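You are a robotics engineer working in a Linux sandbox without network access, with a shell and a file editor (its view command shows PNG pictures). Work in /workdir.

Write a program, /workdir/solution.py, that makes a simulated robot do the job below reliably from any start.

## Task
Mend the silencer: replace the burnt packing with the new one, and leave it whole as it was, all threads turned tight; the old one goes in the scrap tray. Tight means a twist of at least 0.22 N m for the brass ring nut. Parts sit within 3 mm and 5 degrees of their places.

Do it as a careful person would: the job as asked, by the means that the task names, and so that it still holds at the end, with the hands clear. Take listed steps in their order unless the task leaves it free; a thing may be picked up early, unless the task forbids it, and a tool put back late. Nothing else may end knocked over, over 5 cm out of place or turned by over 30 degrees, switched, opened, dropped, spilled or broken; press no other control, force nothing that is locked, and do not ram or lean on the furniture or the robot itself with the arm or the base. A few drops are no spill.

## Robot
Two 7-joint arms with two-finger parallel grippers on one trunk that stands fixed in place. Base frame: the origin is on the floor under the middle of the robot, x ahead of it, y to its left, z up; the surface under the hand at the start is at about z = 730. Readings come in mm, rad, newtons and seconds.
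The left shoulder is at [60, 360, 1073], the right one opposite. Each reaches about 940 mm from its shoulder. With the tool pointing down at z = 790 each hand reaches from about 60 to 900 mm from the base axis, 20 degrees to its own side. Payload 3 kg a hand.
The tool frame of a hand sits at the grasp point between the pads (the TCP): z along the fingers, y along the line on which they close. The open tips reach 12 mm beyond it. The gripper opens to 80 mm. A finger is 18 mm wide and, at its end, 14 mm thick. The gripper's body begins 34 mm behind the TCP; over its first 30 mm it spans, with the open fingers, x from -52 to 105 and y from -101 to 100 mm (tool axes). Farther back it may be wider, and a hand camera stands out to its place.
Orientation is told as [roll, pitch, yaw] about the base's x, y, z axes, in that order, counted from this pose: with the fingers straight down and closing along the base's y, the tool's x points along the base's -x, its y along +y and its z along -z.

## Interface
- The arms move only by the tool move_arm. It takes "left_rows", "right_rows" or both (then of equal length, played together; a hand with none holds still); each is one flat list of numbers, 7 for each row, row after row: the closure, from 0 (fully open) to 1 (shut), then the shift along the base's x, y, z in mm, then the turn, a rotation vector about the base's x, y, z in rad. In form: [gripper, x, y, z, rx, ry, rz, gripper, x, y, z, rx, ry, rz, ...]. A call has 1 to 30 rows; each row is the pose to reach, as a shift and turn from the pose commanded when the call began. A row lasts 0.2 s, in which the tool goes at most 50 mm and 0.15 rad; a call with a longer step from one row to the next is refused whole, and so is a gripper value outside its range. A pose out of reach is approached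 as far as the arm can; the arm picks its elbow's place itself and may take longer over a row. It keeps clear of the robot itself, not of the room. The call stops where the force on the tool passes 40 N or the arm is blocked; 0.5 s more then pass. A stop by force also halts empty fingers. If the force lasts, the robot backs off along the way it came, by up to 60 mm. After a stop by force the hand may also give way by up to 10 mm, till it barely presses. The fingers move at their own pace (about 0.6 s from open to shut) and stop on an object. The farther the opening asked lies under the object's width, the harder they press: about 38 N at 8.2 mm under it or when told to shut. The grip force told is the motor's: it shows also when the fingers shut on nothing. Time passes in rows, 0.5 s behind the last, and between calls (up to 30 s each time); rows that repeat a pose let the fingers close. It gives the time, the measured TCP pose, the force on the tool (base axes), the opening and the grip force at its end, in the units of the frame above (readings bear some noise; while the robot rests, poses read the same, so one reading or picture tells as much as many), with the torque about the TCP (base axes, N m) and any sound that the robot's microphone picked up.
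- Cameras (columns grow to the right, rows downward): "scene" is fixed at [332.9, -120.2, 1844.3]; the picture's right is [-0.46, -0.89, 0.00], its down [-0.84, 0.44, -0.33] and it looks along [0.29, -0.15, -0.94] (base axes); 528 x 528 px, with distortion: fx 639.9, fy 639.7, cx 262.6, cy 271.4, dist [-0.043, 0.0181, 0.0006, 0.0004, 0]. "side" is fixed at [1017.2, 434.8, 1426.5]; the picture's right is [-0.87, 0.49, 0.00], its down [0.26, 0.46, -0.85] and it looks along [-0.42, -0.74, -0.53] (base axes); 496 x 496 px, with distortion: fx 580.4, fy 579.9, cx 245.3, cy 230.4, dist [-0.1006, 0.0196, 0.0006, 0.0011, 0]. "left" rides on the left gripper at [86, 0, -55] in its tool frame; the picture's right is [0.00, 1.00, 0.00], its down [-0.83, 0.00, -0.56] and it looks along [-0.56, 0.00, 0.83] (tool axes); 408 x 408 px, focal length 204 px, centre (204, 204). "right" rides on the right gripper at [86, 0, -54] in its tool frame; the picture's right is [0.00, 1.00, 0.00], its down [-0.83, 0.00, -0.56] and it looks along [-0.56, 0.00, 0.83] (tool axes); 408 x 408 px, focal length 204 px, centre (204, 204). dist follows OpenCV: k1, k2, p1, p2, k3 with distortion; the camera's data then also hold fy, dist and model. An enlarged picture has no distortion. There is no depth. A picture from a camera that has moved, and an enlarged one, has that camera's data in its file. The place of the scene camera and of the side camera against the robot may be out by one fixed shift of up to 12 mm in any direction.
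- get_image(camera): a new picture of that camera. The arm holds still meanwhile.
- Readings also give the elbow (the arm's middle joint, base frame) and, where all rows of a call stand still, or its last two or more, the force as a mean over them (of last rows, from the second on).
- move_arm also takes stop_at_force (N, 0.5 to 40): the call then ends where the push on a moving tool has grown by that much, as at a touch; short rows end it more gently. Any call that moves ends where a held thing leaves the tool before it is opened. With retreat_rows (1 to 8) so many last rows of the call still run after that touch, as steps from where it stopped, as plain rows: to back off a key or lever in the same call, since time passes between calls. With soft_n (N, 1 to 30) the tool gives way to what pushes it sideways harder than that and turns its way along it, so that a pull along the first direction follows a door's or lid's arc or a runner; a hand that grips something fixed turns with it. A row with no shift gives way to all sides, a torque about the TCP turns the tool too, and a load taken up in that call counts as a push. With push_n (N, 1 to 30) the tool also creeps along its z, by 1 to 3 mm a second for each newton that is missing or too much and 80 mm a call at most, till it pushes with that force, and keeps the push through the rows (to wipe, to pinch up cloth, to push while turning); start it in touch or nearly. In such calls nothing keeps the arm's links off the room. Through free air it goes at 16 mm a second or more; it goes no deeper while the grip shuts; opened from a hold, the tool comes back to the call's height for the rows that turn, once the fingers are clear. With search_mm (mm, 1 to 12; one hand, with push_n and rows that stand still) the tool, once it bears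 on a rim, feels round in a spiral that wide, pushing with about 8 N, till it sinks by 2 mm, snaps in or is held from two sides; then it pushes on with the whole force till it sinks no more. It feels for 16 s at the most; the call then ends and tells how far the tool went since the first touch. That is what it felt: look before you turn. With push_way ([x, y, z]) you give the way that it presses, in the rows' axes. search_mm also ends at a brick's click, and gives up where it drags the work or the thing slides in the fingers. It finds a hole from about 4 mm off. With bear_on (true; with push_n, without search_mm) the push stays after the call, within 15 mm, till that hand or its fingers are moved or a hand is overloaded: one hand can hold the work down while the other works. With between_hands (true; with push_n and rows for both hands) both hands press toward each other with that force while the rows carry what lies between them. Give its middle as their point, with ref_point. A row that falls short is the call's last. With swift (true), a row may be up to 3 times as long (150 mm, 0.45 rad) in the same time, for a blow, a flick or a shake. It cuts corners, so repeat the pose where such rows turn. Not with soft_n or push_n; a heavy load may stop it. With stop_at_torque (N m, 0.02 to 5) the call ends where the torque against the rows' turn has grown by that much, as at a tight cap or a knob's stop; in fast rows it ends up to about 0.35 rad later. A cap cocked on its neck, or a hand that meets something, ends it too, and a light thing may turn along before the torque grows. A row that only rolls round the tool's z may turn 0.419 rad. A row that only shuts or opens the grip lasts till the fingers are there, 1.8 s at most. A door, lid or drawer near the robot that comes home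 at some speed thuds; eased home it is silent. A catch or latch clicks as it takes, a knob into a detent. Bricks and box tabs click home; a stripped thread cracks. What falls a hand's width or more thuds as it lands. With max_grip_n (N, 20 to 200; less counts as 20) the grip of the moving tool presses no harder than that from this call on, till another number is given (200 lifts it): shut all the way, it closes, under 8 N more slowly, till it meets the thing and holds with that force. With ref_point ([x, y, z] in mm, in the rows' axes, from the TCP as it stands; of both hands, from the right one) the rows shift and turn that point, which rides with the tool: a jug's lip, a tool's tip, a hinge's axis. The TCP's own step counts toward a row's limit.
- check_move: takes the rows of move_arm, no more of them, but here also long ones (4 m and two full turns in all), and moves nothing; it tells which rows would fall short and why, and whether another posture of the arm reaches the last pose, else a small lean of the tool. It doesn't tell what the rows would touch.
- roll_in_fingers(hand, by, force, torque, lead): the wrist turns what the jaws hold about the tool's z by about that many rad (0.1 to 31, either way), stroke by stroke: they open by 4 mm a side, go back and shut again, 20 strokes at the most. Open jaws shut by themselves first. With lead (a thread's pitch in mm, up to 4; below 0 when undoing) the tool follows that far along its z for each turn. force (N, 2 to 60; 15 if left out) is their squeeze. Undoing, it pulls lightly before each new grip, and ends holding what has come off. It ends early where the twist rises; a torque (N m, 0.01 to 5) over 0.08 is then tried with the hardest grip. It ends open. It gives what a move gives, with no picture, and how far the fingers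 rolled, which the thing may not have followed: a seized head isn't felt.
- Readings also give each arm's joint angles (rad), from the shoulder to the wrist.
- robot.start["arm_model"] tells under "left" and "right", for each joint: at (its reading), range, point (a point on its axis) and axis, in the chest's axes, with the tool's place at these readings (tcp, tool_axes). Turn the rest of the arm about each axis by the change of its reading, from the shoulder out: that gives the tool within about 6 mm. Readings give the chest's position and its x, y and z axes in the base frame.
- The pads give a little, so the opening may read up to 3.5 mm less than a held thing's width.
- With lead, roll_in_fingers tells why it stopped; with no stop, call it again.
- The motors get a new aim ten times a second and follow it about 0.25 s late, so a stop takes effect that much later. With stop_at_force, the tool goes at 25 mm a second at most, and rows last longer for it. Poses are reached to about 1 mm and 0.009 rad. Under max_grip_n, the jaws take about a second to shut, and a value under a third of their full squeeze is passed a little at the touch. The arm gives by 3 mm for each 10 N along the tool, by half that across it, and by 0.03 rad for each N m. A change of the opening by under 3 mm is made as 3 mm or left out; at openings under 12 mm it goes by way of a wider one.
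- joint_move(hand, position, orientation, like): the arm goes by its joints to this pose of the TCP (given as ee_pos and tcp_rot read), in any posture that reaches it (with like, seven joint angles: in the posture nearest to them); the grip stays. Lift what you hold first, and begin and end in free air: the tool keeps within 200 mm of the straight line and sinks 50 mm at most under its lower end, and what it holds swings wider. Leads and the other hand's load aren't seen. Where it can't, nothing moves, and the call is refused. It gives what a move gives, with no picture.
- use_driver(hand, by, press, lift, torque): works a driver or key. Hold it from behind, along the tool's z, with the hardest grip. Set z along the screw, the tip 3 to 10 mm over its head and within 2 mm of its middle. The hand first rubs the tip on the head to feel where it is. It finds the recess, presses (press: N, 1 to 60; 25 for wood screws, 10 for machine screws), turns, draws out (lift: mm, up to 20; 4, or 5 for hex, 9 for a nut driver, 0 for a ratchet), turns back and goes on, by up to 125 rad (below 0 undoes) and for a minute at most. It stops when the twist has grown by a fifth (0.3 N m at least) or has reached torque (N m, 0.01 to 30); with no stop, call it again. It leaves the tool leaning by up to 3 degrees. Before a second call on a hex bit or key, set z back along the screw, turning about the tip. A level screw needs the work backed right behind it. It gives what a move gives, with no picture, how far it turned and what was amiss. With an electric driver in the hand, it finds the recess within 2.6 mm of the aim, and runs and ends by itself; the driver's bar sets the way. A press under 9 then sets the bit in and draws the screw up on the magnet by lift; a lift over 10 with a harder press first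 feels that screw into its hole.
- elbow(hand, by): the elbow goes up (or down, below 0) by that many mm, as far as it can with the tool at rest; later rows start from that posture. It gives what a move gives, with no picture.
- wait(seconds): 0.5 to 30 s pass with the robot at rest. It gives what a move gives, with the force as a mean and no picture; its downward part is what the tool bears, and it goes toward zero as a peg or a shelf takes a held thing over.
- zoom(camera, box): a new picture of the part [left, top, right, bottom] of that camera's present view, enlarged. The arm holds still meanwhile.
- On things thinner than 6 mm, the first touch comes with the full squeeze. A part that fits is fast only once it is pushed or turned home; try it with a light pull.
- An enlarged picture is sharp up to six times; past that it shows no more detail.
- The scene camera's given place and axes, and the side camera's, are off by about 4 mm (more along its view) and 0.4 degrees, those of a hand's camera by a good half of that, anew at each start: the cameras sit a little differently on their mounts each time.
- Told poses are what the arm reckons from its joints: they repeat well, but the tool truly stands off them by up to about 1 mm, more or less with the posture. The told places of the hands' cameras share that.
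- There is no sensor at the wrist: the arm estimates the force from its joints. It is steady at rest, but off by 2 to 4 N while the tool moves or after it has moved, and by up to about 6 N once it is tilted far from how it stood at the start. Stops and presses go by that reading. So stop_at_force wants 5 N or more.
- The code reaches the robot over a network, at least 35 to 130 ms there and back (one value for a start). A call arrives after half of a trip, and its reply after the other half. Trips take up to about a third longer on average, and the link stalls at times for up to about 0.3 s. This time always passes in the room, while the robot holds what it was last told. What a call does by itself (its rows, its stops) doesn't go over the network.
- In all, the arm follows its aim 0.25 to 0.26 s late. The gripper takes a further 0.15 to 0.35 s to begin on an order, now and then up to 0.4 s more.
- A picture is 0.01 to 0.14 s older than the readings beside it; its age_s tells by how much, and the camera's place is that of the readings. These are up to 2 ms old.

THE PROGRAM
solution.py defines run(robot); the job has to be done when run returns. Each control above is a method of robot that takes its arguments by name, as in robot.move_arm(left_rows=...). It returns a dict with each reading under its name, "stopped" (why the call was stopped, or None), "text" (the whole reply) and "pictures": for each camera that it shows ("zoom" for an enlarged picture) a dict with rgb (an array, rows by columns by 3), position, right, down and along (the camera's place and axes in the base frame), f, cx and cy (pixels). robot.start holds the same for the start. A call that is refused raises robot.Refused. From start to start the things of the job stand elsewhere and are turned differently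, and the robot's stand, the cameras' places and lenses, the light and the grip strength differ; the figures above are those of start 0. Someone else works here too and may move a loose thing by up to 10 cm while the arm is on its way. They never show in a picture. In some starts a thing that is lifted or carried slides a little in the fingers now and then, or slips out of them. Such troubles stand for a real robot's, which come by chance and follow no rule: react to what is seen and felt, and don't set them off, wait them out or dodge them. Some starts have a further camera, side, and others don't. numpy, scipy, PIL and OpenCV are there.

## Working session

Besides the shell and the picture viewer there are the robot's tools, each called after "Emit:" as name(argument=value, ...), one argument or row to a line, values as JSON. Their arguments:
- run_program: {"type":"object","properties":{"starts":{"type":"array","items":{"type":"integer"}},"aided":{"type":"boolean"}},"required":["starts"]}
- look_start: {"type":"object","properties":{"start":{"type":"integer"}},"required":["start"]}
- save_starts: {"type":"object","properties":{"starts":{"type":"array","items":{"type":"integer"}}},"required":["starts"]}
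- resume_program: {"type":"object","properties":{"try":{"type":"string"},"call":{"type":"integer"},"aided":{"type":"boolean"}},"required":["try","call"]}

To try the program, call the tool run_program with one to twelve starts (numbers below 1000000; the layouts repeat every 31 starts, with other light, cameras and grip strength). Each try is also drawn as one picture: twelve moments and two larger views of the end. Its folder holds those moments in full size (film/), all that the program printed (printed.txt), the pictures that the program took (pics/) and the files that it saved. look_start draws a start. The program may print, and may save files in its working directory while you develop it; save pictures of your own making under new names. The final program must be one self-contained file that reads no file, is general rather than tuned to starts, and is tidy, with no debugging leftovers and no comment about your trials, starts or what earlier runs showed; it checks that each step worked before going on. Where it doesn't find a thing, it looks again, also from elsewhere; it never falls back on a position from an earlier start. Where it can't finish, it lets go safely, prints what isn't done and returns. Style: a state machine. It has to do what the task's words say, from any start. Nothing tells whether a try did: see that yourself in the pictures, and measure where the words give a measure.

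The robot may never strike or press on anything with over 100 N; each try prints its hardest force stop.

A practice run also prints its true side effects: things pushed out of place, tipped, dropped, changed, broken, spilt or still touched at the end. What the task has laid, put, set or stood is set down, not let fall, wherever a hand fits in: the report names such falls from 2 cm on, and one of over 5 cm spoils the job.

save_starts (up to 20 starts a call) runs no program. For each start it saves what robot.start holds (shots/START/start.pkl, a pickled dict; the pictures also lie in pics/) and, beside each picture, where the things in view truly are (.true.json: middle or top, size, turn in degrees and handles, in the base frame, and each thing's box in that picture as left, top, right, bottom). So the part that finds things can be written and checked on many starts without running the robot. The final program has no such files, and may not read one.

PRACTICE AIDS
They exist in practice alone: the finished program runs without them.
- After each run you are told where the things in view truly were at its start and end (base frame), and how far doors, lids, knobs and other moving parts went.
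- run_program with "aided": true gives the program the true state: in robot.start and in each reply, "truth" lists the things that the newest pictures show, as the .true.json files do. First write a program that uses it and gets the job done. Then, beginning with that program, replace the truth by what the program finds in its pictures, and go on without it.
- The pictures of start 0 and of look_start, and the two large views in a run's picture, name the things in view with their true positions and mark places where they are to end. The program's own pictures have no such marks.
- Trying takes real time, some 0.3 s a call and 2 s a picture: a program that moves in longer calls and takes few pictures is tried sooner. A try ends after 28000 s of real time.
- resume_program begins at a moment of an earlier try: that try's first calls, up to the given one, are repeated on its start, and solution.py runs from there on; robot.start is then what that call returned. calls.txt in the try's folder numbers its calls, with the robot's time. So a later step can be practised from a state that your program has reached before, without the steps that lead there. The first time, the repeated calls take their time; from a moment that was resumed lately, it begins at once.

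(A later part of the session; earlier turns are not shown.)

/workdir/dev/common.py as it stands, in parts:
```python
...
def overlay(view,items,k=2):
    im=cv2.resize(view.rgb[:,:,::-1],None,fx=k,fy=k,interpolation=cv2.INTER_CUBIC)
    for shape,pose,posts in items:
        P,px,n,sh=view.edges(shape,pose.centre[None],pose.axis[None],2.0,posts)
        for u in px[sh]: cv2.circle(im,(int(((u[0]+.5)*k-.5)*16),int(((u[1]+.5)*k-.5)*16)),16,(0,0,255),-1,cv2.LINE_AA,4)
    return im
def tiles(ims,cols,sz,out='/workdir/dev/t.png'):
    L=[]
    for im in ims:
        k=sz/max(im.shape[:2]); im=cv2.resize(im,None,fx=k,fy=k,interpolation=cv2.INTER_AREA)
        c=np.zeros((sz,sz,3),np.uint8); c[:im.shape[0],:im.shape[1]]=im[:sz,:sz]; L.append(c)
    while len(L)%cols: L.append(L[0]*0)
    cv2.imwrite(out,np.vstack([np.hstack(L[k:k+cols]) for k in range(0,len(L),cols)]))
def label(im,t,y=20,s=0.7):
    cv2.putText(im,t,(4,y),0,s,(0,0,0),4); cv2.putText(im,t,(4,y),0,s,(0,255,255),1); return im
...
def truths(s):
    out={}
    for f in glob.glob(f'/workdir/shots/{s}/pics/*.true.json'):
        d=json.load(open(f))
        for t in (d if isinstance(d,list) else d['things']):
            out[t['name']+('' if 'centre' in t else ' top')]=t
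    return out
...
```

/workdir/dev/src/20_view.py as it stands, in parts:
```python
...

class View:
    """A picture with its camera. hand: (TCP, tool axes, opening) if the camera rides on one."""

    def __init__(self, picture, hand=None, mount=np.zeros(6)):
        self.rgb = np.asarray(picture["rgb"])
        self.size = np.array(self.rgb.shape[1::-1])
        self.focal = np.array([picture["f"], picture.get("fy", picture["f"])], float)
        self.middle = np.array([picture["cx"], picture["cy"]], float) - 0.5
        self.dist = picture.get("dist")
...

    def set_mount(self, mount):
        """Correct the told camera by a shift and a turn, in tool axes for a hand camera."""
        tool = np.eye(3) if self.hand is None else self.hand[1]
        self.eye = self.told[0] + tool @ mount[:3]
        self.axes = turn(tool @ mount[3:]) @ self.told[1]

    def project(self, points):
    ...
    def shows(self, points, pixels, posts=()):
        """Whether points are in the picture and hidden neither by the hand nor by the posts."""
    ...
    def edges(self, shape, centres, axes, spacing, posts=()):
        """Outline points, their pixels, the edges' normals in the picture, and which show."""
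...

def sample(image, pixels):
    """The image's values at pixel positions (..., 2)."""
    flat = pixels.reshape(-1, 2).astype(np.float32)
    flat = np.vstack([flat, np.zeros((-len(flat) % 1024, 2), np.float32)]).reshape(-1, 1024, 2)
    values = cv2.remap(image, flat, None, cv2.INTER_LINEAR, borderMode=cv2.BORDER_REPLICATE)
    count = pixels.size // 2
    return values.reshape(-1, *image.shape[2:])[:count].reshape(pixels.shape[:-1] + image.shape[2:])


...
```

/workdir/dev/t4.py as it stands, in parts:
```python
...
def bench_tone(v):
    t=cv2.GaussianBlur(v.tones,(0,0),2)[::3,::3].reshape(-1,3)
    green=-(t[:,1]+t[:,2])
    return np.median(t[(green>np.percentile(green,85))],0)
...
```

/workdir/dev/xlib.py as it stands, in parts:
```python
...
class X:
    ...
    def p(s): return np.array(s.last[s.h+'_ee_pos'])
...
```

```bash
cd /workdir/dev; cat > src/10_geometry.py <<'E'
"""Repack the silencer: nut, cap, sleeve and burnt packing off; new packing, sleeve, cap, nut on.

Lengths are in mm and angles in rad, in the base frame unless said otherwise. The file goes from
the shapes of the things over seeing, the map of the bench, the arm and the choice of grips to
the state machine that does the job.
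"""
import math
from dataclasses import dataclass, field

import cv2
import numpy as np
from scipy import ndimage
from scipy.spatial.transform import Rotation

UP = np.array([0.0, 0.0, 1.0])


def unit(v):
    v = np.asarray(v, float)
    return v / np.maximum(np.linalg.norm(v, axis=-1, keepdims=True), 1e-9)


def turn(rotvec):
    return Rotation.from_rotvec(rotvec).as_matrix()


def rotvec_of(matrix):
    return Rotation.from_matrix(matrix).as_rotvec()


def turn_between(a, b):
    """The least rotation that takes direction a to direction b."""
    axis = np.cross(a, b)
    size = np.linalg.norm(axis)
    return turn((axis / size if size > 1e-9 else np.eye(3)[0]) * math.atan2(size, np.dot(a, b)))


def heading(angle):
    """The level direction(s) at these angles from the base's x."""
    return np.stack([np.cos(angle), np.sin(angle), np.zeros_like(angle)], -1)


def at_height(p, z):
    return np.array([p[0], p[1], z], float)


def flat_distance(a, b):
    return np.linalg.norm(np.asarray(a)[..., :2] - np.asarray(b)[..., :2], axis=-1)


def wrap(angle, middle=0.0):
    return (angle - middle + math.pi) % (2 * math.pi) + middle - math.pi


# ---------------------------------------------------------------------------------------------
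# The things. All parts are round, so a pose is a centre and an axis.
# ---------------------------------------------------------------------------------------------

SIDE, TOP, BOTTOM = (1.0, 0.0), (0.0, 1.0), (0.0, -1.0)
CONE, UNDER_BAND = (0.27, 0.96), (0.96, -0.27)


@dataclass(frozen=True)
class Shape:
    """A body of revolution; heights count from its centre, along its axis.

    wall: from where to where it has its full radius.
    rings: its edges as (radius, height, faces); a ring shows where one of its faces, each given
    by its normal (outward, upward), looks toward the camera.
    """
    name: str
    tint: str
    radius: float
    length: float
    bore: float
    wall: tuple
    rings: tuple
    reversible: bool = True


def pipe(name, tint, radius, length, bore, chamfer, funnel):
    """A pipe whose ends are alike; chamfer and funnel are its outer and inner bevels."""
    h = length / 2
    rings = []
    for sign, end in ((1, TOP), (-1, BOTTOM)):
        bevel = (0.707, 0.707 * sign)
        rings += [(radius, sign * (h - chamfer), (SIDE, bevel if chamfer else end)),
                  (bore + funnel, sign * h, (end,))]
        if chamfer:
            rings.append((radius - chamfer, sign * h, (end, bevel)))
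        if funnel:
            rings.append((bore, sign * (h - funnel), ((-0.707, 0.707 * sign),)))
    return Shape(name, tint, radius, length, bore, (chamfer - h, h - chamfer), tuple(rings))


NUT = pipe("ring nut", "yellow", 17.9, 14.0, 10.1, 1.2, 0.0)
SLEEVE = pipe("sleeve", "steel", 28.5, 130.0, 26.5, 0.0, 0.8)
NEW = pipe("new packing", "white", 25.0, 112.0, 11.2, 1.5, 1.5)
OLD = pipe("burnt packing", "black", 25.0, 112.0, 11.2, 1.5, 1.5)
CAP = Shape("end cap", "blue", 28.5, 22.0, 11.0, (-3.0, 6.0),
            ((28.5, 6.0, (SIDE, CONE)), (28.5, -3.0, (SIDE, BOTTOM)), (11.0, 11.0, (TOP,)),
             (25.8, -9.3, (UNDER_BAND, BOTTOM)), (11.0, -11.0, (BOTTOM,))), reversible=False)

# The silencer's core tube stands on a plate. Heights count from the bench.
SEAT = {OLD: 101.0, NEW: 101.0, SLEEVE: 102.0, CAP: 170.0, NUT: 188.0}
MENDED = [NEW, SLEEVE, CAP, NUT]
TUBE_RADIUS, TUBE_TOP = 11.0, 196.0
PLATE_RADIUS, PLATE_TOP = 66.0, 16.0
COLLAR_RADIUS, COLLAR_TOP = 29.0, 45.0
PITCH, THREAD_LENGTH = 1.5, 6.0
TRAY_LENGTH, TRAY_WIDTH, TRAY_RIM, TRAY_FLOOR = 160.0, 110.0, 35.0, 4.0


@dataclass
class Pose:
    centre: np.ndarray
    axis: np.ndarray = field(default_factory=UP.copy)

    @property
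    def lean(self):
        """The angle between the axis and the vertical, whichever end is up."""
        return math.acos(min(1.0, abs(self.axis[2])))

    def moved(self, rotation, shift):
        return Pose(rotation @ self.centre + shift, rotation @ self.axis)


def half_height(shape, axes):
    """How far a shape with its axis along axes (..., 3) reaches above or below its centre."""
    rise = np.minimum(np.abs(axes[..., 2]), 1.0)
    return shape.length / 2 * rise + shape.radius * np.sqrt(1 - rise ** 2)


def facing(centres, axes, eye):
    """The eye's distance from and height along each axis, and two directions across the axis,
    the first toward the eye."""
    offset = eye - centres
    up = np.sum(offset * axes, -1)
    across = offset - up[:, None] * axes + 1e-6
    toward = unit(across)
    return np.linalg.norm(across, axis=-1), up, toward, np.cross(axes, toward)


def outline(shape, centres, axes, eye, spacing):
    """The edges of a shape in N poses as seen from eye: points, tangents and which face the eye."""
    far, up, e1, e2 = facing(centres, axes, eye)
    points, tangents, shown = [], [], []
    for radius, height, faces in shape.rings:
        count = max(8, int(2 * math.pi * radius / spacing))
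        angle = (np.arange(count) + 0.5) * 2 * math.pi / count
        cos, sin = np.cos(angle)[None, :, None], np.sin(angle)[None, :, None]
        out = cos * e1[:, None] + sin * e2[:, None]
        points.append(centres[:, None] + radius * out + height * axes[:, None])
        tangents.append(cos * e2[:, None] - sin * e1[:, None])
        toward = far[:, None] * cos[..., 0] - radius, (up - height)[:, None]
        shown.append(np.any([a * toward[0] + b * toward[1] > 0.04 * np.hypot(*toward)
                             for a, b in faces], axis=0))
    low, high = shape.wall
    count = max(1, int((high - low) / spacing))
    heights = low + (np.arange(count) + 0.5) * (high - low) / count
    cos = np.minimum(shape.radius / far, 1.0)[:, None]
    for sign in (1, -1):
        foot = centres + shape.radius * (cos * e1 + sign * np.sqrt(1 - cos ** 2) * e2)
        points.append(foot[:, None] + heights[None, :, None] * axes[:, None])
        tangents.append(np.repeat(axes[:, None], count, 1))
        shown.append(np.repeat(cos < 0.98, count, 1))
    return np.concatenate(points, 1), np.concatenate(tangents, 1), np.concatenate(shown, 1)


def skin(shape, centres, axes, eye):
    """Points (N, M, 3) that the eye sees in the shape's own colour: on its wall and near end."""
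    _, up, e1, e2 = facing(centres, axes, eye)
    spots = [(0.85 * shape.radius, angle, np.full(len(up), height))
             for angle in (-0.8, 0.0, 0.8) for height in np.linspace(*shape.wall, 6)[1:-1]]
    if shape.radius - shape.bore > 5:
        spots += [((shape.radius + shape.bore) / 2, angle, np.sign(up) * 0.45 * shape.length)
                  for angle in np.arange(8) * math.pi / 4]
    return np.stack([centres + radius * (math.cos(angle) * e1 + math.sin(angle) * e2)
                     + height[:, None] * axes for radius, angle, height in spots], 1)


def behind_box(points, eye, low, high):
    """Whether a box hides the points from the eye."""
    ray = points - eye
    ray = np.where(np.abs(ray) < 1e-9, 1e-9, ray)
    a, b = (np.asarray(low) - eye) / ray, (np.asarray(high) - eye) / ray
    enter, leave = np.minimum(a, b).max(-1), np.maximum(a, b).min(-1)
    return (enter < leave) & (enter < 1) & (leave > 0)


def behind_post(points, eye, post):
    """Whether an upright cylinder (x, y, radius, foot, top) hides the points from the eye."""
    x, y, radius, foot, top = post
    ray, start = points - eye, eye[:2] - (x, y)
    a = np.maximum(np.sum(ray[..., :2] ** 2, -1), 1e-9)
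    b = ray[..., :2] @ start
    root = np.sqrt(np.maximum(b * b - a * (start @ start - radius ** 2), 0))
    rise = np.where(np.abs(ray[..., 2]) < 1e-9, 1e-9, ray[..., 2])
    c, d = (foot - eye[2]) / rise, (top - eye[2]) / rise
    enter = np.maximum((-b - root) / a, np.minimum(c, d))
    leave = np.minimum((-b + root) / a, np.maximum(c, d))
    return (enter < leave) & (enter < 0.999) & (leave > 0)
E
python3 - <<'E'
s=open('/workdir/dev/src/20_view.py').read()
a=s.index('class View:'); b=s.index('    def set_mount')
s=s[:a]+'''# Tones are (brightness, red over green, blue over green) on a log scale. A tint is the range of
# tones that a thing has, counted from the tone of the bench in the same camera.
TINTS = {
    "bench": ((-1.2, -0.08, -0.08), (1.0, 0.058, 0.058)),
    "blue": ((-1.5, -1.0, 0.28), (1.5, 0.03, 1.5)),
    "yellow": ((-1.2, 0.10, -2.0), (1.5, 0.46, -0.22)),
    "red": ((-1.5, 0.42, -0.10), (1.5, 2.0, 0.30)),
    "white": ((-0.1, 0.085, -0.08), (2.0, 0.24, 0.12)),
    "black": ((-2.5, 0.13, -0.10), (-0.3, 0.36, 0.20)),
    "steel": ((-0.7, -0.02, 0.03), (0.7, 0.30, 0.17)),
}
TINT_SOFTNESS = np.array([0.3, 0.04, 0.04])


class View:
    """A picture with its camera. hand: (TCP, tool axes, opening) if the camera rides on one."""

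    def __init__(self, picture, hand=None, mount=np.zeros(6), bench_tone=None):
        rgb = np.asarray(picture["rgb"], np.float32)
        self.size = np.array(rgb.shape[1::-1])
        self.focal = np.array([picture["f"], picture.get("fy", picture["f"])], float)
        self.middle = np.array([picture["cx"], picture["cy"]], float) - 0.5
        self.dist = picture.get("dist")
        self.hand = hand
        axes = np.array([picture[k] for k in ("right", "down", "along")], float).T
        self.told = np.array(picture["position"], float), Rotation.from_matrix(axes).as_matrix()
        self.set_mount(mount)
        red, green, blue = np.moveaxis(np.log(rgb + 14), -1, 0)
        self.tones = np.dstack([(red + green + blue) / 3, 0.9 * (red - green), 0.9 * (blue - green)])
        self.smooth = cv2.GaussianBlur(self.tones, (0, 0), 1.2)
        self.bench_tone = self.find_bench_tone() if bench_tone is None else bench_tone

    def find_bench_tone(self):
        """The commonest green of the picture."""
        tones = self.smooth[::2, ::2].reshape(-1, 3)
        green = tones[(tones[:, 1:].max(1) < -0.07) & (np.abs(tones[:, 1] - tones[:, 2]) < 0.12)]
        if len(green) < 100:
            return np.array([np.median(tones[:, 0]), -0.16, -0.16])
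        tone = np.percentile(green, 30, axis=0)
        for _ in range(4):
            tone = np.median(green[np.argsort(np.abs(green - tone)[:, 1:].sum(1))[:len(green) // 2]], 0)
        return tone

'''+s[b:]
s=s.replace('''

def sample(image, pixels):''','''
    def tint(self, name, points, posts=(), hidden=0.0):
        """How well the picture has this tint (0 to 1) where it shows the points."""
        pixels = self.project(points)
        low, high = TINTS[name]
        tones = sample(self.smooth, pixels) - self.bench_tone
        inside = np.clip(np.minimum(tones - low, high - tones) / TINT_SOFTNESS + 0.5, 0, 1).min(-1)
        return np.where(self.shows(points, pixels, posts), inside, hidden)

    def tint_share(self, shape, centres, axes, posts=()):
        """For N poses, the share of what shows of the shape that has its tint."""
        tint = self.tint(shape.tint, skin(shape, centres, axes, self.eye), posts, np.nan)
        return np.nansum(tint, 1) / np.maximum(np.sum(~np.isnan(tint), 1), 0.4 * tint.shape[1])

    def edge_share(self, shape, centres, axes, posts=()):
        """For N poses, roughly the share of the outline that lies on edges."""
        _, pixels, normals, shown = self.edges(shape, centres, axes, shape.radius / 2.5, posts)
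        across = sample(self.smooth, pixels + normals) - sample(self.smooth, pixels - normals)
        along = normals[..., ::-1] * (1, -1)
        along = sample(self.smooth, pixels + along) - sample(self.smooth, pixels - along)
        across, along = (np.linalg.norm(d * (1, 2, 2), axis=-1) for d in (across, along))
        strength = np.maximum(across - along, 0) / (across + 0.06)
        return np.sum(strength * shown, 1) / np.maximum(shown.sum(1), 0.3 * shown.shape[1])


def sample(image, pixels):''')
s+='''

def likely_poses(view, shape, centres, axes, posts=(), count=4):
    """The best few of many poses, by tint and edges; no two of them are at the same place."""
    tint = np.concatenate([view.tint_share(shape, centres[i:i + 20000], axes[i:i + 20000], posts)
                           for i in range(0, len(centres), 20000)] or [[]])
    keep = np.argsort(-tint)[:min(12000, np.sum(tint > 0.3))]
    if not len(keep):
        return []
    centres, axes = centres[keep], axes[keep]
    scores = tint[keep] * view.edge_share(shape, centres, axes, posts)
    found = []
    while len(found) < count and scores.max() > 0.1:
        best = scores.argmax()
        found.append(Pose(centres[best], axes[best]))
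        scores[flat_distance(centres, centres[best]) < 0.6 * shape.radius] = 0
    return found
'''
open('/workdir/dev/src/20_view.py','w').write(s)
s=open('/workdir/dev/common.py').read()
s=s.replace("im=cv2.resize(view.rgb[:,:,::-1]","im=cv2.resize(bgr(view)")
s+='''
def bgr(v):
    l,rg,bg=np.moveaxis(v.tones,-1,0); g=l-(rg+bg)/2.7
    return np.clip(np.exp(np.dstack([g+bg/.9,g,g+rg/.9]))-13.5,0,255).astype(np.uint8)
'''
open('/workdir/dev/common.py','w').write(s)
E
cat > t5.py <<'E'
from common import *
ims=[]
for s in range(0,40,2):
    v=View(start(s)['pictures']['scene'])
    T=v.smooth-v.bench_tone; im=bgr(v)//3
    for n,c in(('bench',(0,200,0)),('white',(255,255,255)),('steel',(200,0,200)),('blue',(255,80,0)),('yellow',(0,220,255)),('red',(0,0,255)),('black',(100,100,0))):
        lo,hi=TINTS[n]; m=np.clip(np.minimum(T-lo,hi-T)/TINT_SOFTNESS+.5,0,1).min(-1)>0.5
        if n!='steel': im[m]=c
    ims.append(label(im,'%d %s'%(s,v.bench_tone.round(2)),s=0.6))
tiles(ims,5,390)
E
python3 t5.py
```

```text
(no output)
```

View /workdir/dev/t.png

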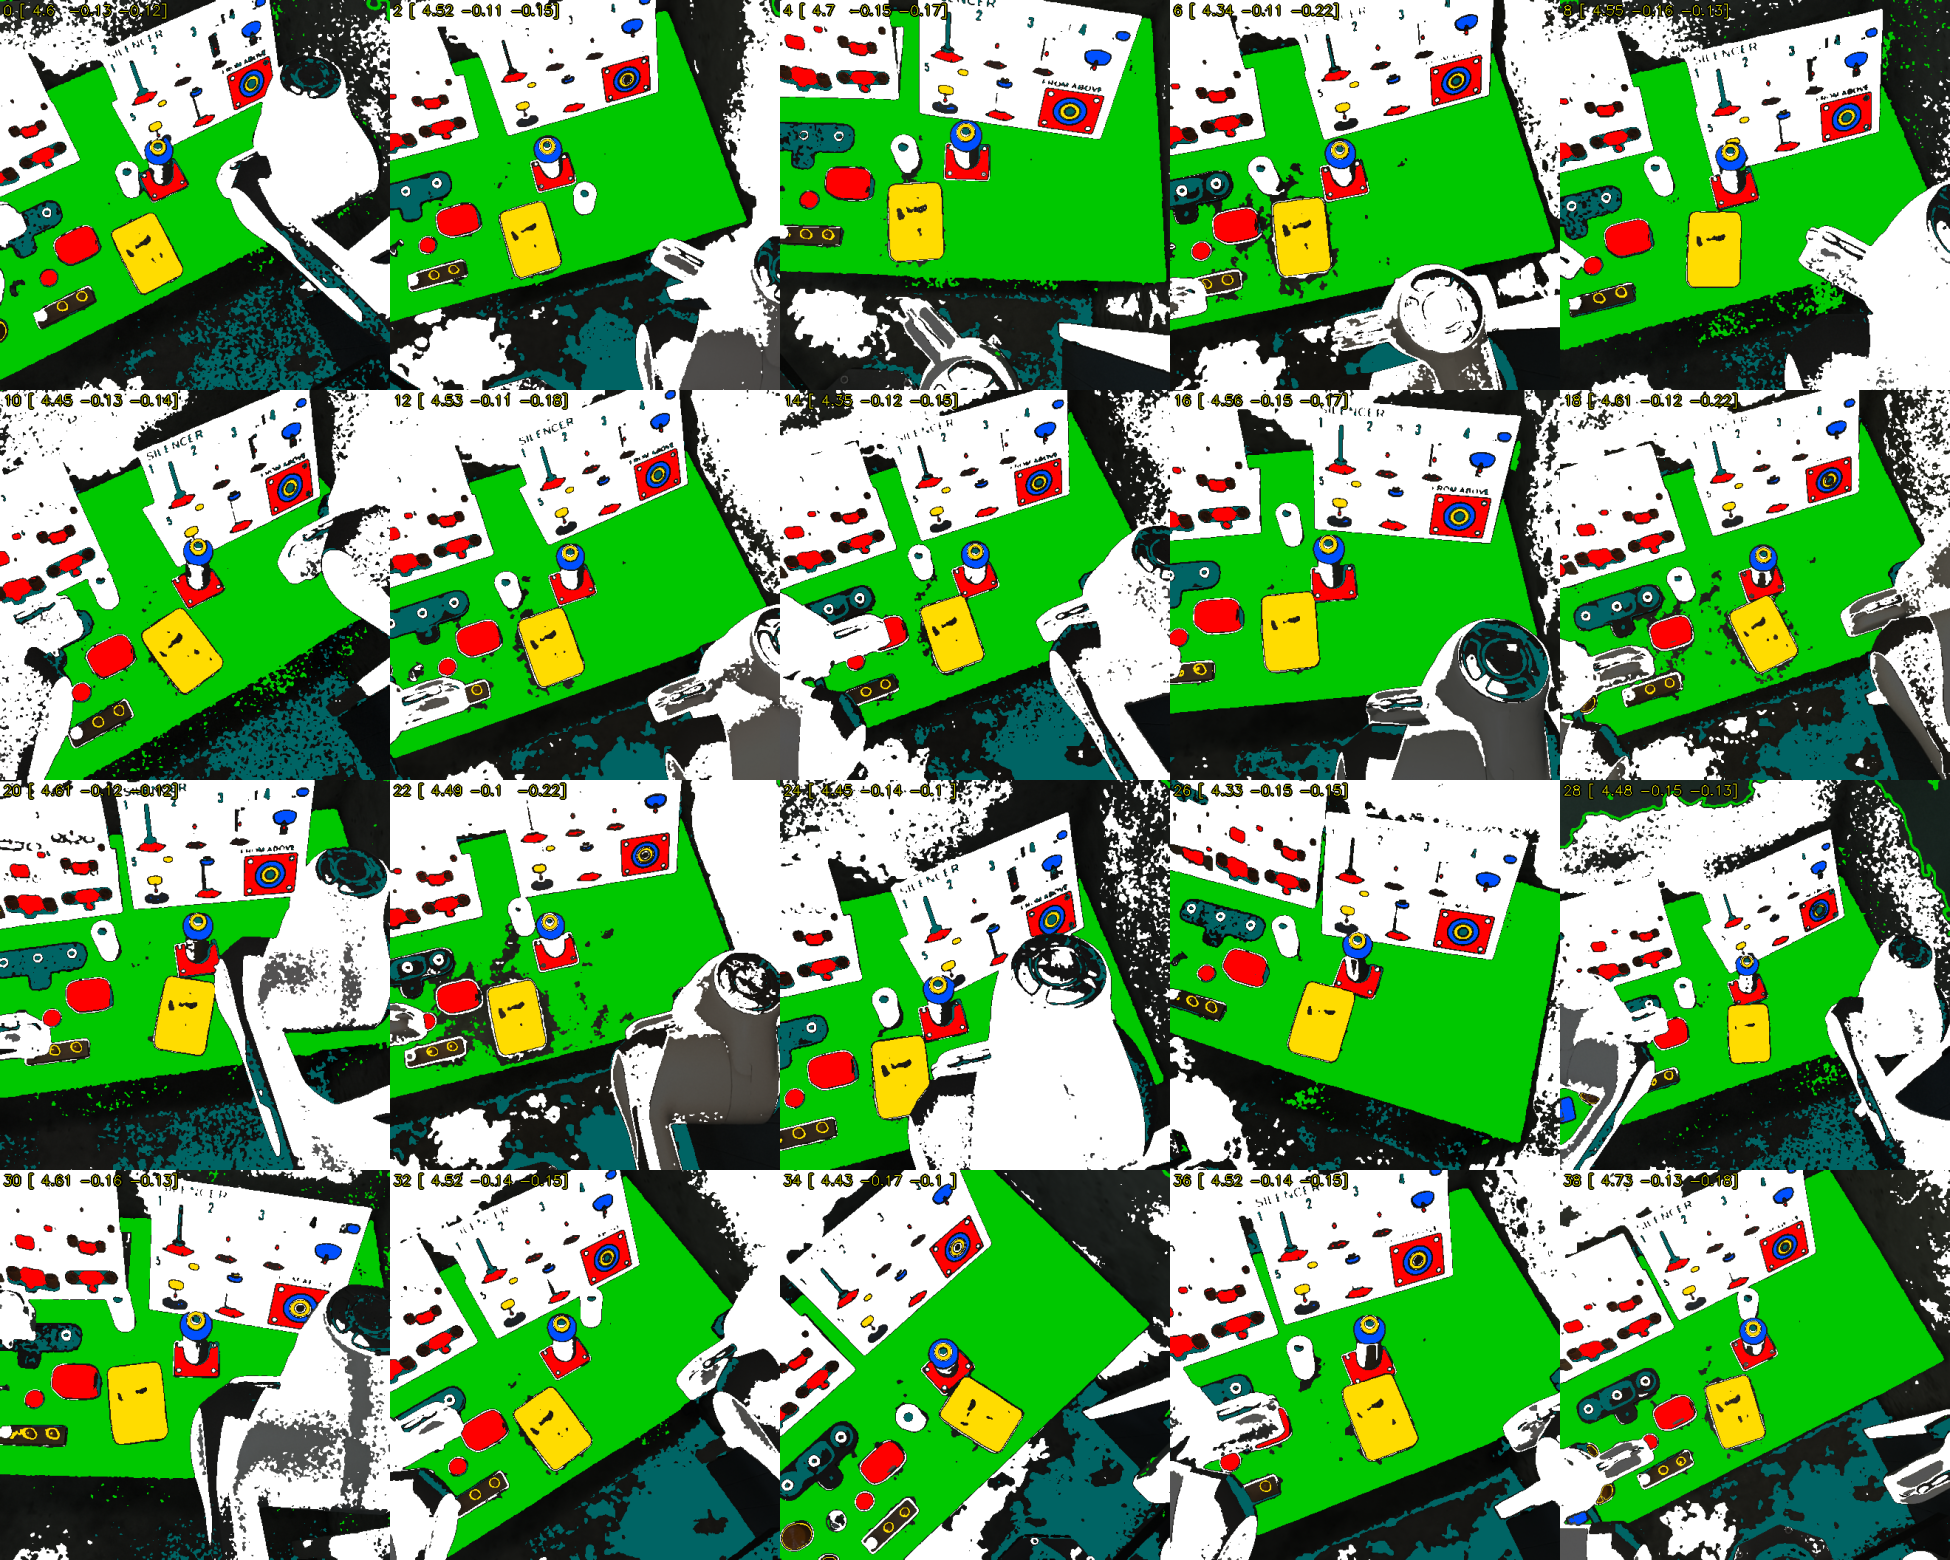

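```bash
cd /workdir/dev; python3 - <<'E'
s=open('/workdir/dev/src/20_view.py').read()
a=s.index('    def find_bench_tone'); b=s.index('    def set_mount')
s=s[:a]+'''    def find_bench_tone(self):
        """The tone of the green that lies before the robot; None if too little of it shows."""
        x, y = np.mgrid[450:950:8, -650:650:8].reshape(2, -1)
        points = np.column_stack([x, y, np.full(len(x), BENCH_LEVEL)])
        pixels = self.project(points)
        tones = sample(self.smooth, pixels)[self.shows(points, pixels)]
        tones = tones[(np.abs(tones[:, 1] - tones[:, 2]) < 0.3) & (tones[:, 1] + tones[:, 2] < -0.15)]
        if len(tones) < 200:
            return None
        green = tones[:, 1] + tones[:, 2]
        return np.median(tones[green < np.percentile(green, 20) + 0.07], 0)

'''+s[b:]
s=s.replace("self.bench_tone = self.find_bench_tone() if bench_tone is None else bench_tone","self.bench_tone = bench_tone")
s=s.replace("mount=np.zeros(6), bench_tone=None):","mount=np.zeros(6), bench_tone=USUAL_BENCH_TONE):")
s=s.replace("TINT_SOFTNESS = np.array([0.3, 0.04, 0.04])\n","TINT_SOFTNESS = np.array([0.3, 0.04, 0.04])\nUSUAL_BENCH_TONE = np.array([4.45, -0.14, -0.16])\n")
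open('/workdir/dev/src/20_view.py','w').write(s)
s=open('/workdir/dev/src/10_geometry.py').read()
s=s.replace("# The silencer's core tube stands","BENCH_LEVEL = 730.0  # roughly; the silencer's measured height gives it exactly\n\n# The silencer's core tube stands")
open('/workdir/dev/src/10_geometry.py','w').write(s)
E
cat > src/30_bench.py <<'E'


# ---------------------------------------------------------------------------------------------
# The bench: where it is bare, what stands on it, and how high the hand has to stay above it
# ---------------------------------------------------------------------------------------------

CELL = 3.0
CORNER = np.array([150.0, -900.0])
CELLS = np.stack(np.meshgrid(np.arange(CORNER[0], 1200, CELL), np.arange(CORNER[1], 900, CELL),
                             indexing="ij"), -1)
LOW_CLUTTER, TALL_CLUTTER, CLUTTER_SLOPE = 60.0, 300.0, 4.0


def lookup(grid, points):
    """A grid's values under points (..., 2 or 3)."""
    index = ((points[..., :2] - CORNER) / CELL + 0.5).astype(np.int32)
    return grid[np.clip(index[..., 0], 0, grid.shape[0] - 1), np.clip(index[..., 1], 0, grid.shape[1] - 1)]


def distance_to(mask):
    return ndimage.distance_transform_edt(~mask) * CELL


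def near_segment(a, b, radius):
    """The cells within radius of the line from a to b."""
    a, span = np.asarray(a)[:2], np.asarray(b)[:2] - np.asarray(a)[:2]
    share = np.clip((CELLS - a) @ span / max(span @ span, 1e-9), 0, 1)
    return flat_distance(CELLS, a + share[..., None] * span) < radius


@dataclass
class Tray:
    centre: np.ndarray
    along: np.ndarray

    def depth_of(self, points):
        """How far inside the rim points lie."""
        offset = points[..., :2] - self.centre[:2]
        return np.minimum(TRAY_LENGTH / 2 - np.abs(offset @ self.along[:2]),
                          TRAY_WIDTH / 2 - np.abs(offset @ np.cross(UP, self.along)[:2]))


class Bench:
    def __init__(self):
        self.level = BENCH_LEVEL
        self.foot = None  # where the tube's axis meets the bench
        self.tray = None
        self.stack = [OLD, SLEEVE, CAP, NUT]  # what is on the tube, from the bottom up
        self.poses = {}
        self.bare = np.zeros(CELLS.shape[:2], bool)
        self.inland = np.zeros(CELLS.shape[:2])
        self.clutter = np.full(CELLS.shape[:2], TALL_CLUTTER, np.float32)

    def set_foot(self, foot):
        self.foot, self.level = foot, foot[2]
        self.poses.update({part: self.seat(part) for part in self.stack})

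    def seat(self, part):
        return Pose(self.foot + SEAT[part] * UP)

    def standing(self, part, place):
        """The pose of a part that stands at this place, on the bench or in the tray."""
        in_tray = self.tray is not None and self.tray.depth_of(place) > 0
        return Pose(at_height(place, self.level + TRAY_FLOOR * in_tray + part.length / 2))

    def in_tray(self, part):
        pose = self.poses.get(part)
        return (pose is not None and part not in self.stack and self.tray.depth_of(pose.centre) > 20
                and pose.centre[2] - half_height(part, pose.axis) < self.level + TRAY_FLOOR + 8)

    def posts(self, but):
        """The upright things that may hide a part from a camera."""
        posts = [(*self.foot[:2], TUBE_RADIUS - 0.5, self.level, self.level + TUBE_TOP),
                 (*self.foot[:2], 24.0, self.level, self.level + COLLAR_TOP)]
        for part, pose in self.poses.items():
            if part is not but and pose.lean < 0.3 and not (part is SLEEVE and but in self.stack[:1]):
                low, high = pose.centre[2] + np.array(part.wall)
                posts.append((*pose.centre[:2], part.radius - 0.5, low, high))
        return posts

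    def places(self, step, around=None, within=math.inf):
        """A grid of points on the bench's plane."""
        x, y = np.mgrid[300:1150:step, -850:850:step].reshape(2, -1)
        points = np.column_stack([x, y, np.full(len(x), self.level)])
        return points if around is None else points[flat_distance(points, around) < within]

    def likely_feet(self, view):
        """Where a view seems to show the silencer: nut over cap over sleeve over a red plate."""
        feet = self.places(3)
        feet = feet[view.tint("yellow", feet + (14, 0, TUBE_TOP)) > 0.3]
        axes = np.tile(UP, (len(feet), 1))
        ring = heading(np.arange(16) * math.pi / 8)

        def share(tint, radius, height):
            return view.tint(tint, feet[:, None] + radius * ring + height * UP).mean(1)

        wall = skin(SLEEVE, feet + SEAT[SLEEVE] * UP, axes, view.eye)
        scores = (share("yellow", 14, TUBE_TOP) * share("blue", 24, SEAT[CAP] + 6)
                  * share("red", 40, 8) * (share("bench", 80, 0) + 0.05)
                  * (1 - view.tint("red", wall).mean(1)) * (1 - view.tint("blue", wall).mean(1)))
        found = []
        while len(found) < 3 and len(feet) and scores.max() > 0.01:
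            found.append(feet[scores.argmax()])
            scores[flat_distance(feet, found[-1]) < 40] = 0
        return found

    def likely_poses(self, view, part, around=None, within=math.inf, upright=False):
        """Where a view seems to show a part that stands or lies on the bench."""
        places = self.places(4 if part is NUT else 5, around, within)
        places = places[(lookup(self.inland, places) > 0)
                        & (flat_distance(places, self.foot) > part.radius + 15)]
        axes = [UP] if part.reversible else [UP, -UP]
        if not upright:
            axes += list(heading(np.arange(12 if part.reversible else 24) * math.pi / 12))
        posts = self.posts(part)
        centres = [places + half_height(part, axis) * UP for axis in axes]
        rim = 0.7 * part.radius * heading(np.arange(3) * 2.1)
        centres = [c[view.tint(part.tint, c[:, None] + rim, posts).max(1) > 0.3] for c in centres]
        axes = [np.tile(axis, (len(c), 1)) for axis, c in zip(axes, centres)]
        return likely_poses(view, part, np.vstack(centres), np.vstack(axes), posts)

    def find_tray(self, view, posts=()):
        """Look for a yellow rectangle of the tray's size; whether there was one."""
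        points = np.dstack([CELLS, np.full(CELLS.shape[:2], self.level + 0.8 * TRAY_RIM)])
        evidence = (2 * view.tint("yellow", points, posts, hidden=0.5) - 1).astype(np.float32)
        offsets = np.moveaxis(np.mgrid[-38:39, -38:39], 0, -1) * CELL
        best, tray = 0.0, None
        for along in heading(np.radians(np.arange(0, 180, 3))):
            depth = Tray(np.zeros(3), along).depth_of(offsets)
            inside, around = depth > 0, (depth < 0) & (depth > -12)
            kernel = (inside / inside.sum() - around / around.sum()).astype(np.float32)
            match = cv2.filter2D(evidence, -1, kernel)
            if match.max() > best:
                best = match.max()
                tray = Tray(at_height(CELLS.reshape(-1, 2)[match.argmax()], self.level), along)
        if best > 1.0:
            self.tray = tray
        return best > 1.0

    def chart(self, views):
        """Note where the views show bare bench, and bound the height of everything else."""
        points = np.dstack([CELLS, np.full(CELLS.shape[:2], self.level)])
        for view in views:
            steep = view.eye[2] - self.level > 0.6 * flat_distance(points, view.eye)
            self.bare |= ndimage.binary_opening(steep & (view.tint("bench", points) > 0.5), iterations=2)
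        known = self.bare | near_segment(self.foot, self.foot, PLATE_RADIUS + 8)
        if self.tray is not None:
            known |= self.tray.depth_of(CELLS) > -10
        for part, pose in self.poses.items():
            known |= near_segment(pose.centre, pose.centre, part.radius + 8)
        labels, _ = ndimage.label(distance_to(distance_to(known) > 7) > 7)
        known = labels == lookup(labels, self.foot)
        self.inland = distance_to(~ndimage.binary_fill_holes(distance_to(distance_to(known) > 45) > 45))
        self.bare |= known

        # Between the robot and the bench's front edge there is only air.
        bearing = np.round(np.degrees(np.arctan2(CELLS[..., 1], CELLS[..., 0]))).astype(int) + 90
        reach = np.linalg.norm(CELLS, axis=-1)
        edge = np.full(181, np.inf)
        np.minimum.at(edge, bearing[known], reach[known])
        depth = distance_to(known | (reach < np.where(np.isinf(edge), 0, edge)[bearing] + CELL))
        wide = distance_to(depth > 45) < 60
        self.clutter = np.minimum(CLUTTER_SLOPE * depth, np.where(wide, TALL_CLUTTER, LOW_CLUTTER))
        self.clutter = self.clutter.astype(np.float32)

    def heights(self, margin, but=None, tube_margin=None):
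        """The top of what stands within margin of each cell, leaving one part out."""
        size = 2 * round(margin / CELL) + 1
        grid = cv2.dilate(self.clutter, cv2.getStructuringElement(cv2.MORPH_ELLIPSE, (size, size)))
        if self.tray is not None:
            depth = self.tray.depth_of(CELLS)
            grid[(depth > -margin) & (grid < TRAY_FLOOR)] = TRAY_FLOOR
            grid[(np.abs(depth - 2) < margin + 4) & (grid < TRAY_RIM)] = TRAY_RIM
        tube_margin = margin if tube_margin is None else tube_margin
        blocks = [(self.foot, self.foot, radius + tube_margin, top) for radius, top in (
            (PLATE_RADIUS, PLATE_TOP), (COLLAR_RADIUS, COLLAR_TOP), (TUBE_RADIUS, TUBE_TOP))]
        for part, pose in self.poses.items():
            if part is not but:
                span = pose.axis * max(part.length / 2 - part.radius / 2, 0)
                radius = part.radius + (tube_margin if part in self.stack else margin)
                blocks.append((pose.centre - span, pose.centre + span, radius,
                               pose.centre[2] + half_height(part, pose.axis) - self.level))
        for a, b, radius, top in blocks:
            grid[near_segment(a, b, radius) & (grid < top)] = top
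        return grid + self.level
E
cat > t6.py <<'E'
from common import *
ims=[]
for s in range(40):
    d=start(s); T=truths(s); v=View(d['pictures']['scene']); v.bench_tone=v.find_bench_tone()
    b=Bench(); t0=time.time(); F=b.likely_feet(v); c=at_height(T['brass ring nut']['centre'],730)
    b.set_foot(F[0] if F else c); t1=time.time(); ok=b.find_tray(v); t2=time.time(); b.chart([v]); t3=time.time()
    off=b.foot-c
    P=b.likely_poses(v,NEW,upright=True); t4=time.time()
    e=[int(flat_distance(p.centre-off,T['new packing']['centre'])) for p in P]
    tt=T.get('scrap tray top') or T['scrap tray']; tc=tt.get('top') or tt['centre']
    print(s,[int(flat_distance(f,c)) for f in F],'tray',ok and ((b.tray.centre-off-tc)[:2].round(),round(wrap(2*(math.atan2(b.tray.along[1],b.tray.along[0])-math.radians(tt['yaw']+90)))/2*57.3)),'new',e,np.round([t1-t0,t2-t1,t3-t2,t4-t3],1))
    if s<10:
        H=b.heights(0)-730; im=cv2.applyColorMap(np.clip(H*0.85,0,255).astype(np.uint8),cv2.COLORMAP_TURBO); im[b.inland>0]//=2;im[b.inland>0]+=100
        ims.append(label(im[::-1,::-1].copy(),str(s)))
tiles(ims,4,490)
E
python3 t6.py
```

```text
0 [6] tray (array([-1.,  1.]), 0) new [1, 14, 17, 174] [0.1 0.7 0.2 0.1]
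1 [8] tray (array([-2.,  1.]), -1) new [2, 15, 15, 314] [0.1 0.5 0.1 0.1]
2 [7] tray (array([0., 1.]), 2) new [1, 351, 16, 15] [0.1 0.5 0.1 0.1]
3 [8] tray (array([2., 0.]), 1) new [2, 197, 18, 13] [0.1 0.4 0.2 0.1]
4 [7, 210] tray (array([-3.,  1.]), 1) new [6, 14, 164, 19] [0.1 0.5 0.1 0.1]
5 [13] tray (array([ 0., -1.]), 1) new [3, 13, 18, 118] [0.1 0.5 0.1 0.1]
6 [4] tray (array([-3.,  2.]), 1) new [3, 327, 122, 14] [0.1 0.5 0.2 0.1]
7 [8] tray (array([7., 0.]), 1) new [2, 17, 13, 217] [0.1 0.5 0.1 0.2]
8 [10] tray (array([0., 0.]), 0) new [0, 141, 15, 109] [0.1 0.5 0.1 0.1]
9 [2, 288] tray (array([-2., -4.]), 2) new [2, 407, 325, 16] [0.1 0.5 0.1 0.1]
10 [2] tray (array([ 1., -4.]), -1) new [3, 16, 14, 67] [0.  0.4 0.1 0.2]
11 [8] tray (array([2., 0.]), 2) new [4, 19, 11, 96] [0.1 0.5 0.3 0.2]
12 [4] tray (array([ 4., -2.]), -1) new [1, 14, 16, 140] [0.1 0.7 0.2 0.2]
13 [8] tray (array([-3.,  2.]), 1) new [3, 15, 15, 210] [0.1 0.6 0.2 0.1]
14 [5] tray (array([-1., -2.]), -2) new [1, 14, 16, 110] [0.1 0.5 0.2 0.2]
15 [2] tray (array([ 0., -1.]), 1) new [4, 15, 18, 196] [0.1 0.8 0.2 0.1]
16 [2] tray (array([1., 1.]), 2) new [3, 12, 18, 186] [0.1 0.5 0.2 0.1]
17 [7] tray (array([ 0., -1.]), 1) new [0, 15, 15, 305] [0.1 0.5 0.2 0.1]
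18 [11] tray (array([ 1., -2.]), 1) new [1, 14, 114, 16] [0.1 0.5 0.1 0.1]
19 [5] tray (array([-3.,  1.]), 4) new [6, 10, 20, 190] [0.1 0.8 0.2 0.3]
20 [14] tray (array([-4.,  3.]), 0) new [6, 13, 102, 130] [0.1 0.8 0.3 0.2]
21 [7] tray (array([0., 0.]), -1) new [3, 13, 17, 117] [0.1 0.6 0.2 0.2]
22 [5] tray (array([0., 0.]), 1) new [1, 15, 15, 139] [0.1 0.6 0.2 0.1]
23 [8] tray (array([0., 1.]), 0) new [4, 12, 19, 196] [0.1 0.5 0.2 0.1]
24 [5] tray (array([4., 3.]), -1) new [2, 14, 198, 139] [0.1 0.5 0.2 0.1]
25 [4] tray (array([-2.,  1.]), 3) new [3, 14, 16, 152] [0.1 0.5 0.2 0.2]
26 [7] tray (array([3., 0.]), 3) new [1, 14, 16, 145] [0.1 0.7 0.2 0.2]
27 [2] tray (array([2., 0.]), -2) new [4, 14, 214, 29] [0.1 0.7 0.2 0.2]
28 [18] tray (array([ 2., -4.]), -1) new [3, 18, 12, 128] [0.1 0.7 0.2 0.2]
29 [8] tray (array([1., 0.]), 1) new [1, 14, 17, 161] [0.1 0.5 0.2 0.1]
30 [14] tray (array([-2.,  1.]), 1) new [0, 15, 15, 53] [0.1 0.5 0.2 0.1]
31 [5] tray (array([2., 1.]), 3) new [5, 234, 11, 169] [0.1 0.5 0.2 0.1]
32 [10] tray (array([ 1., -2.]), 2) new [1, 15, 18, 315] [0.1 0.8 0.2 0.2]
33 [5, 254] tray (array([-3.,  1.]), 2) new [5, 352, 13, 410] [0.1 0.5 0.2 0.1]
34 [6] tray (array([-1., -3.]), 1) new [3, 13, 194, 12] [0.1 0.5 0.2 0.1]
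35 [7] tray (array([0., 1.]), 1) new [3, 14, 158, 17] [0.1 0.5 0.2 0.1]
36 [5] tray (array([ 0., -1.]), -2) new [2, 15, 15, 113] [0.1 0.5 0.2 0.1]
37 [7] tray (array([0., 2.]), 1) new [2, 15, 15, 126] [0.1 0.5 0.2 0.2]
38 [9] tray (array([1., 3.]), 1) new [1, 15, 16, 227] [0.1 0.5 0.2 0.1]
39 [15] tray (array([-1.,  0.]), 0) new [1, 142, 14, 154] [0.1 0.5 0.2 0.1]
```

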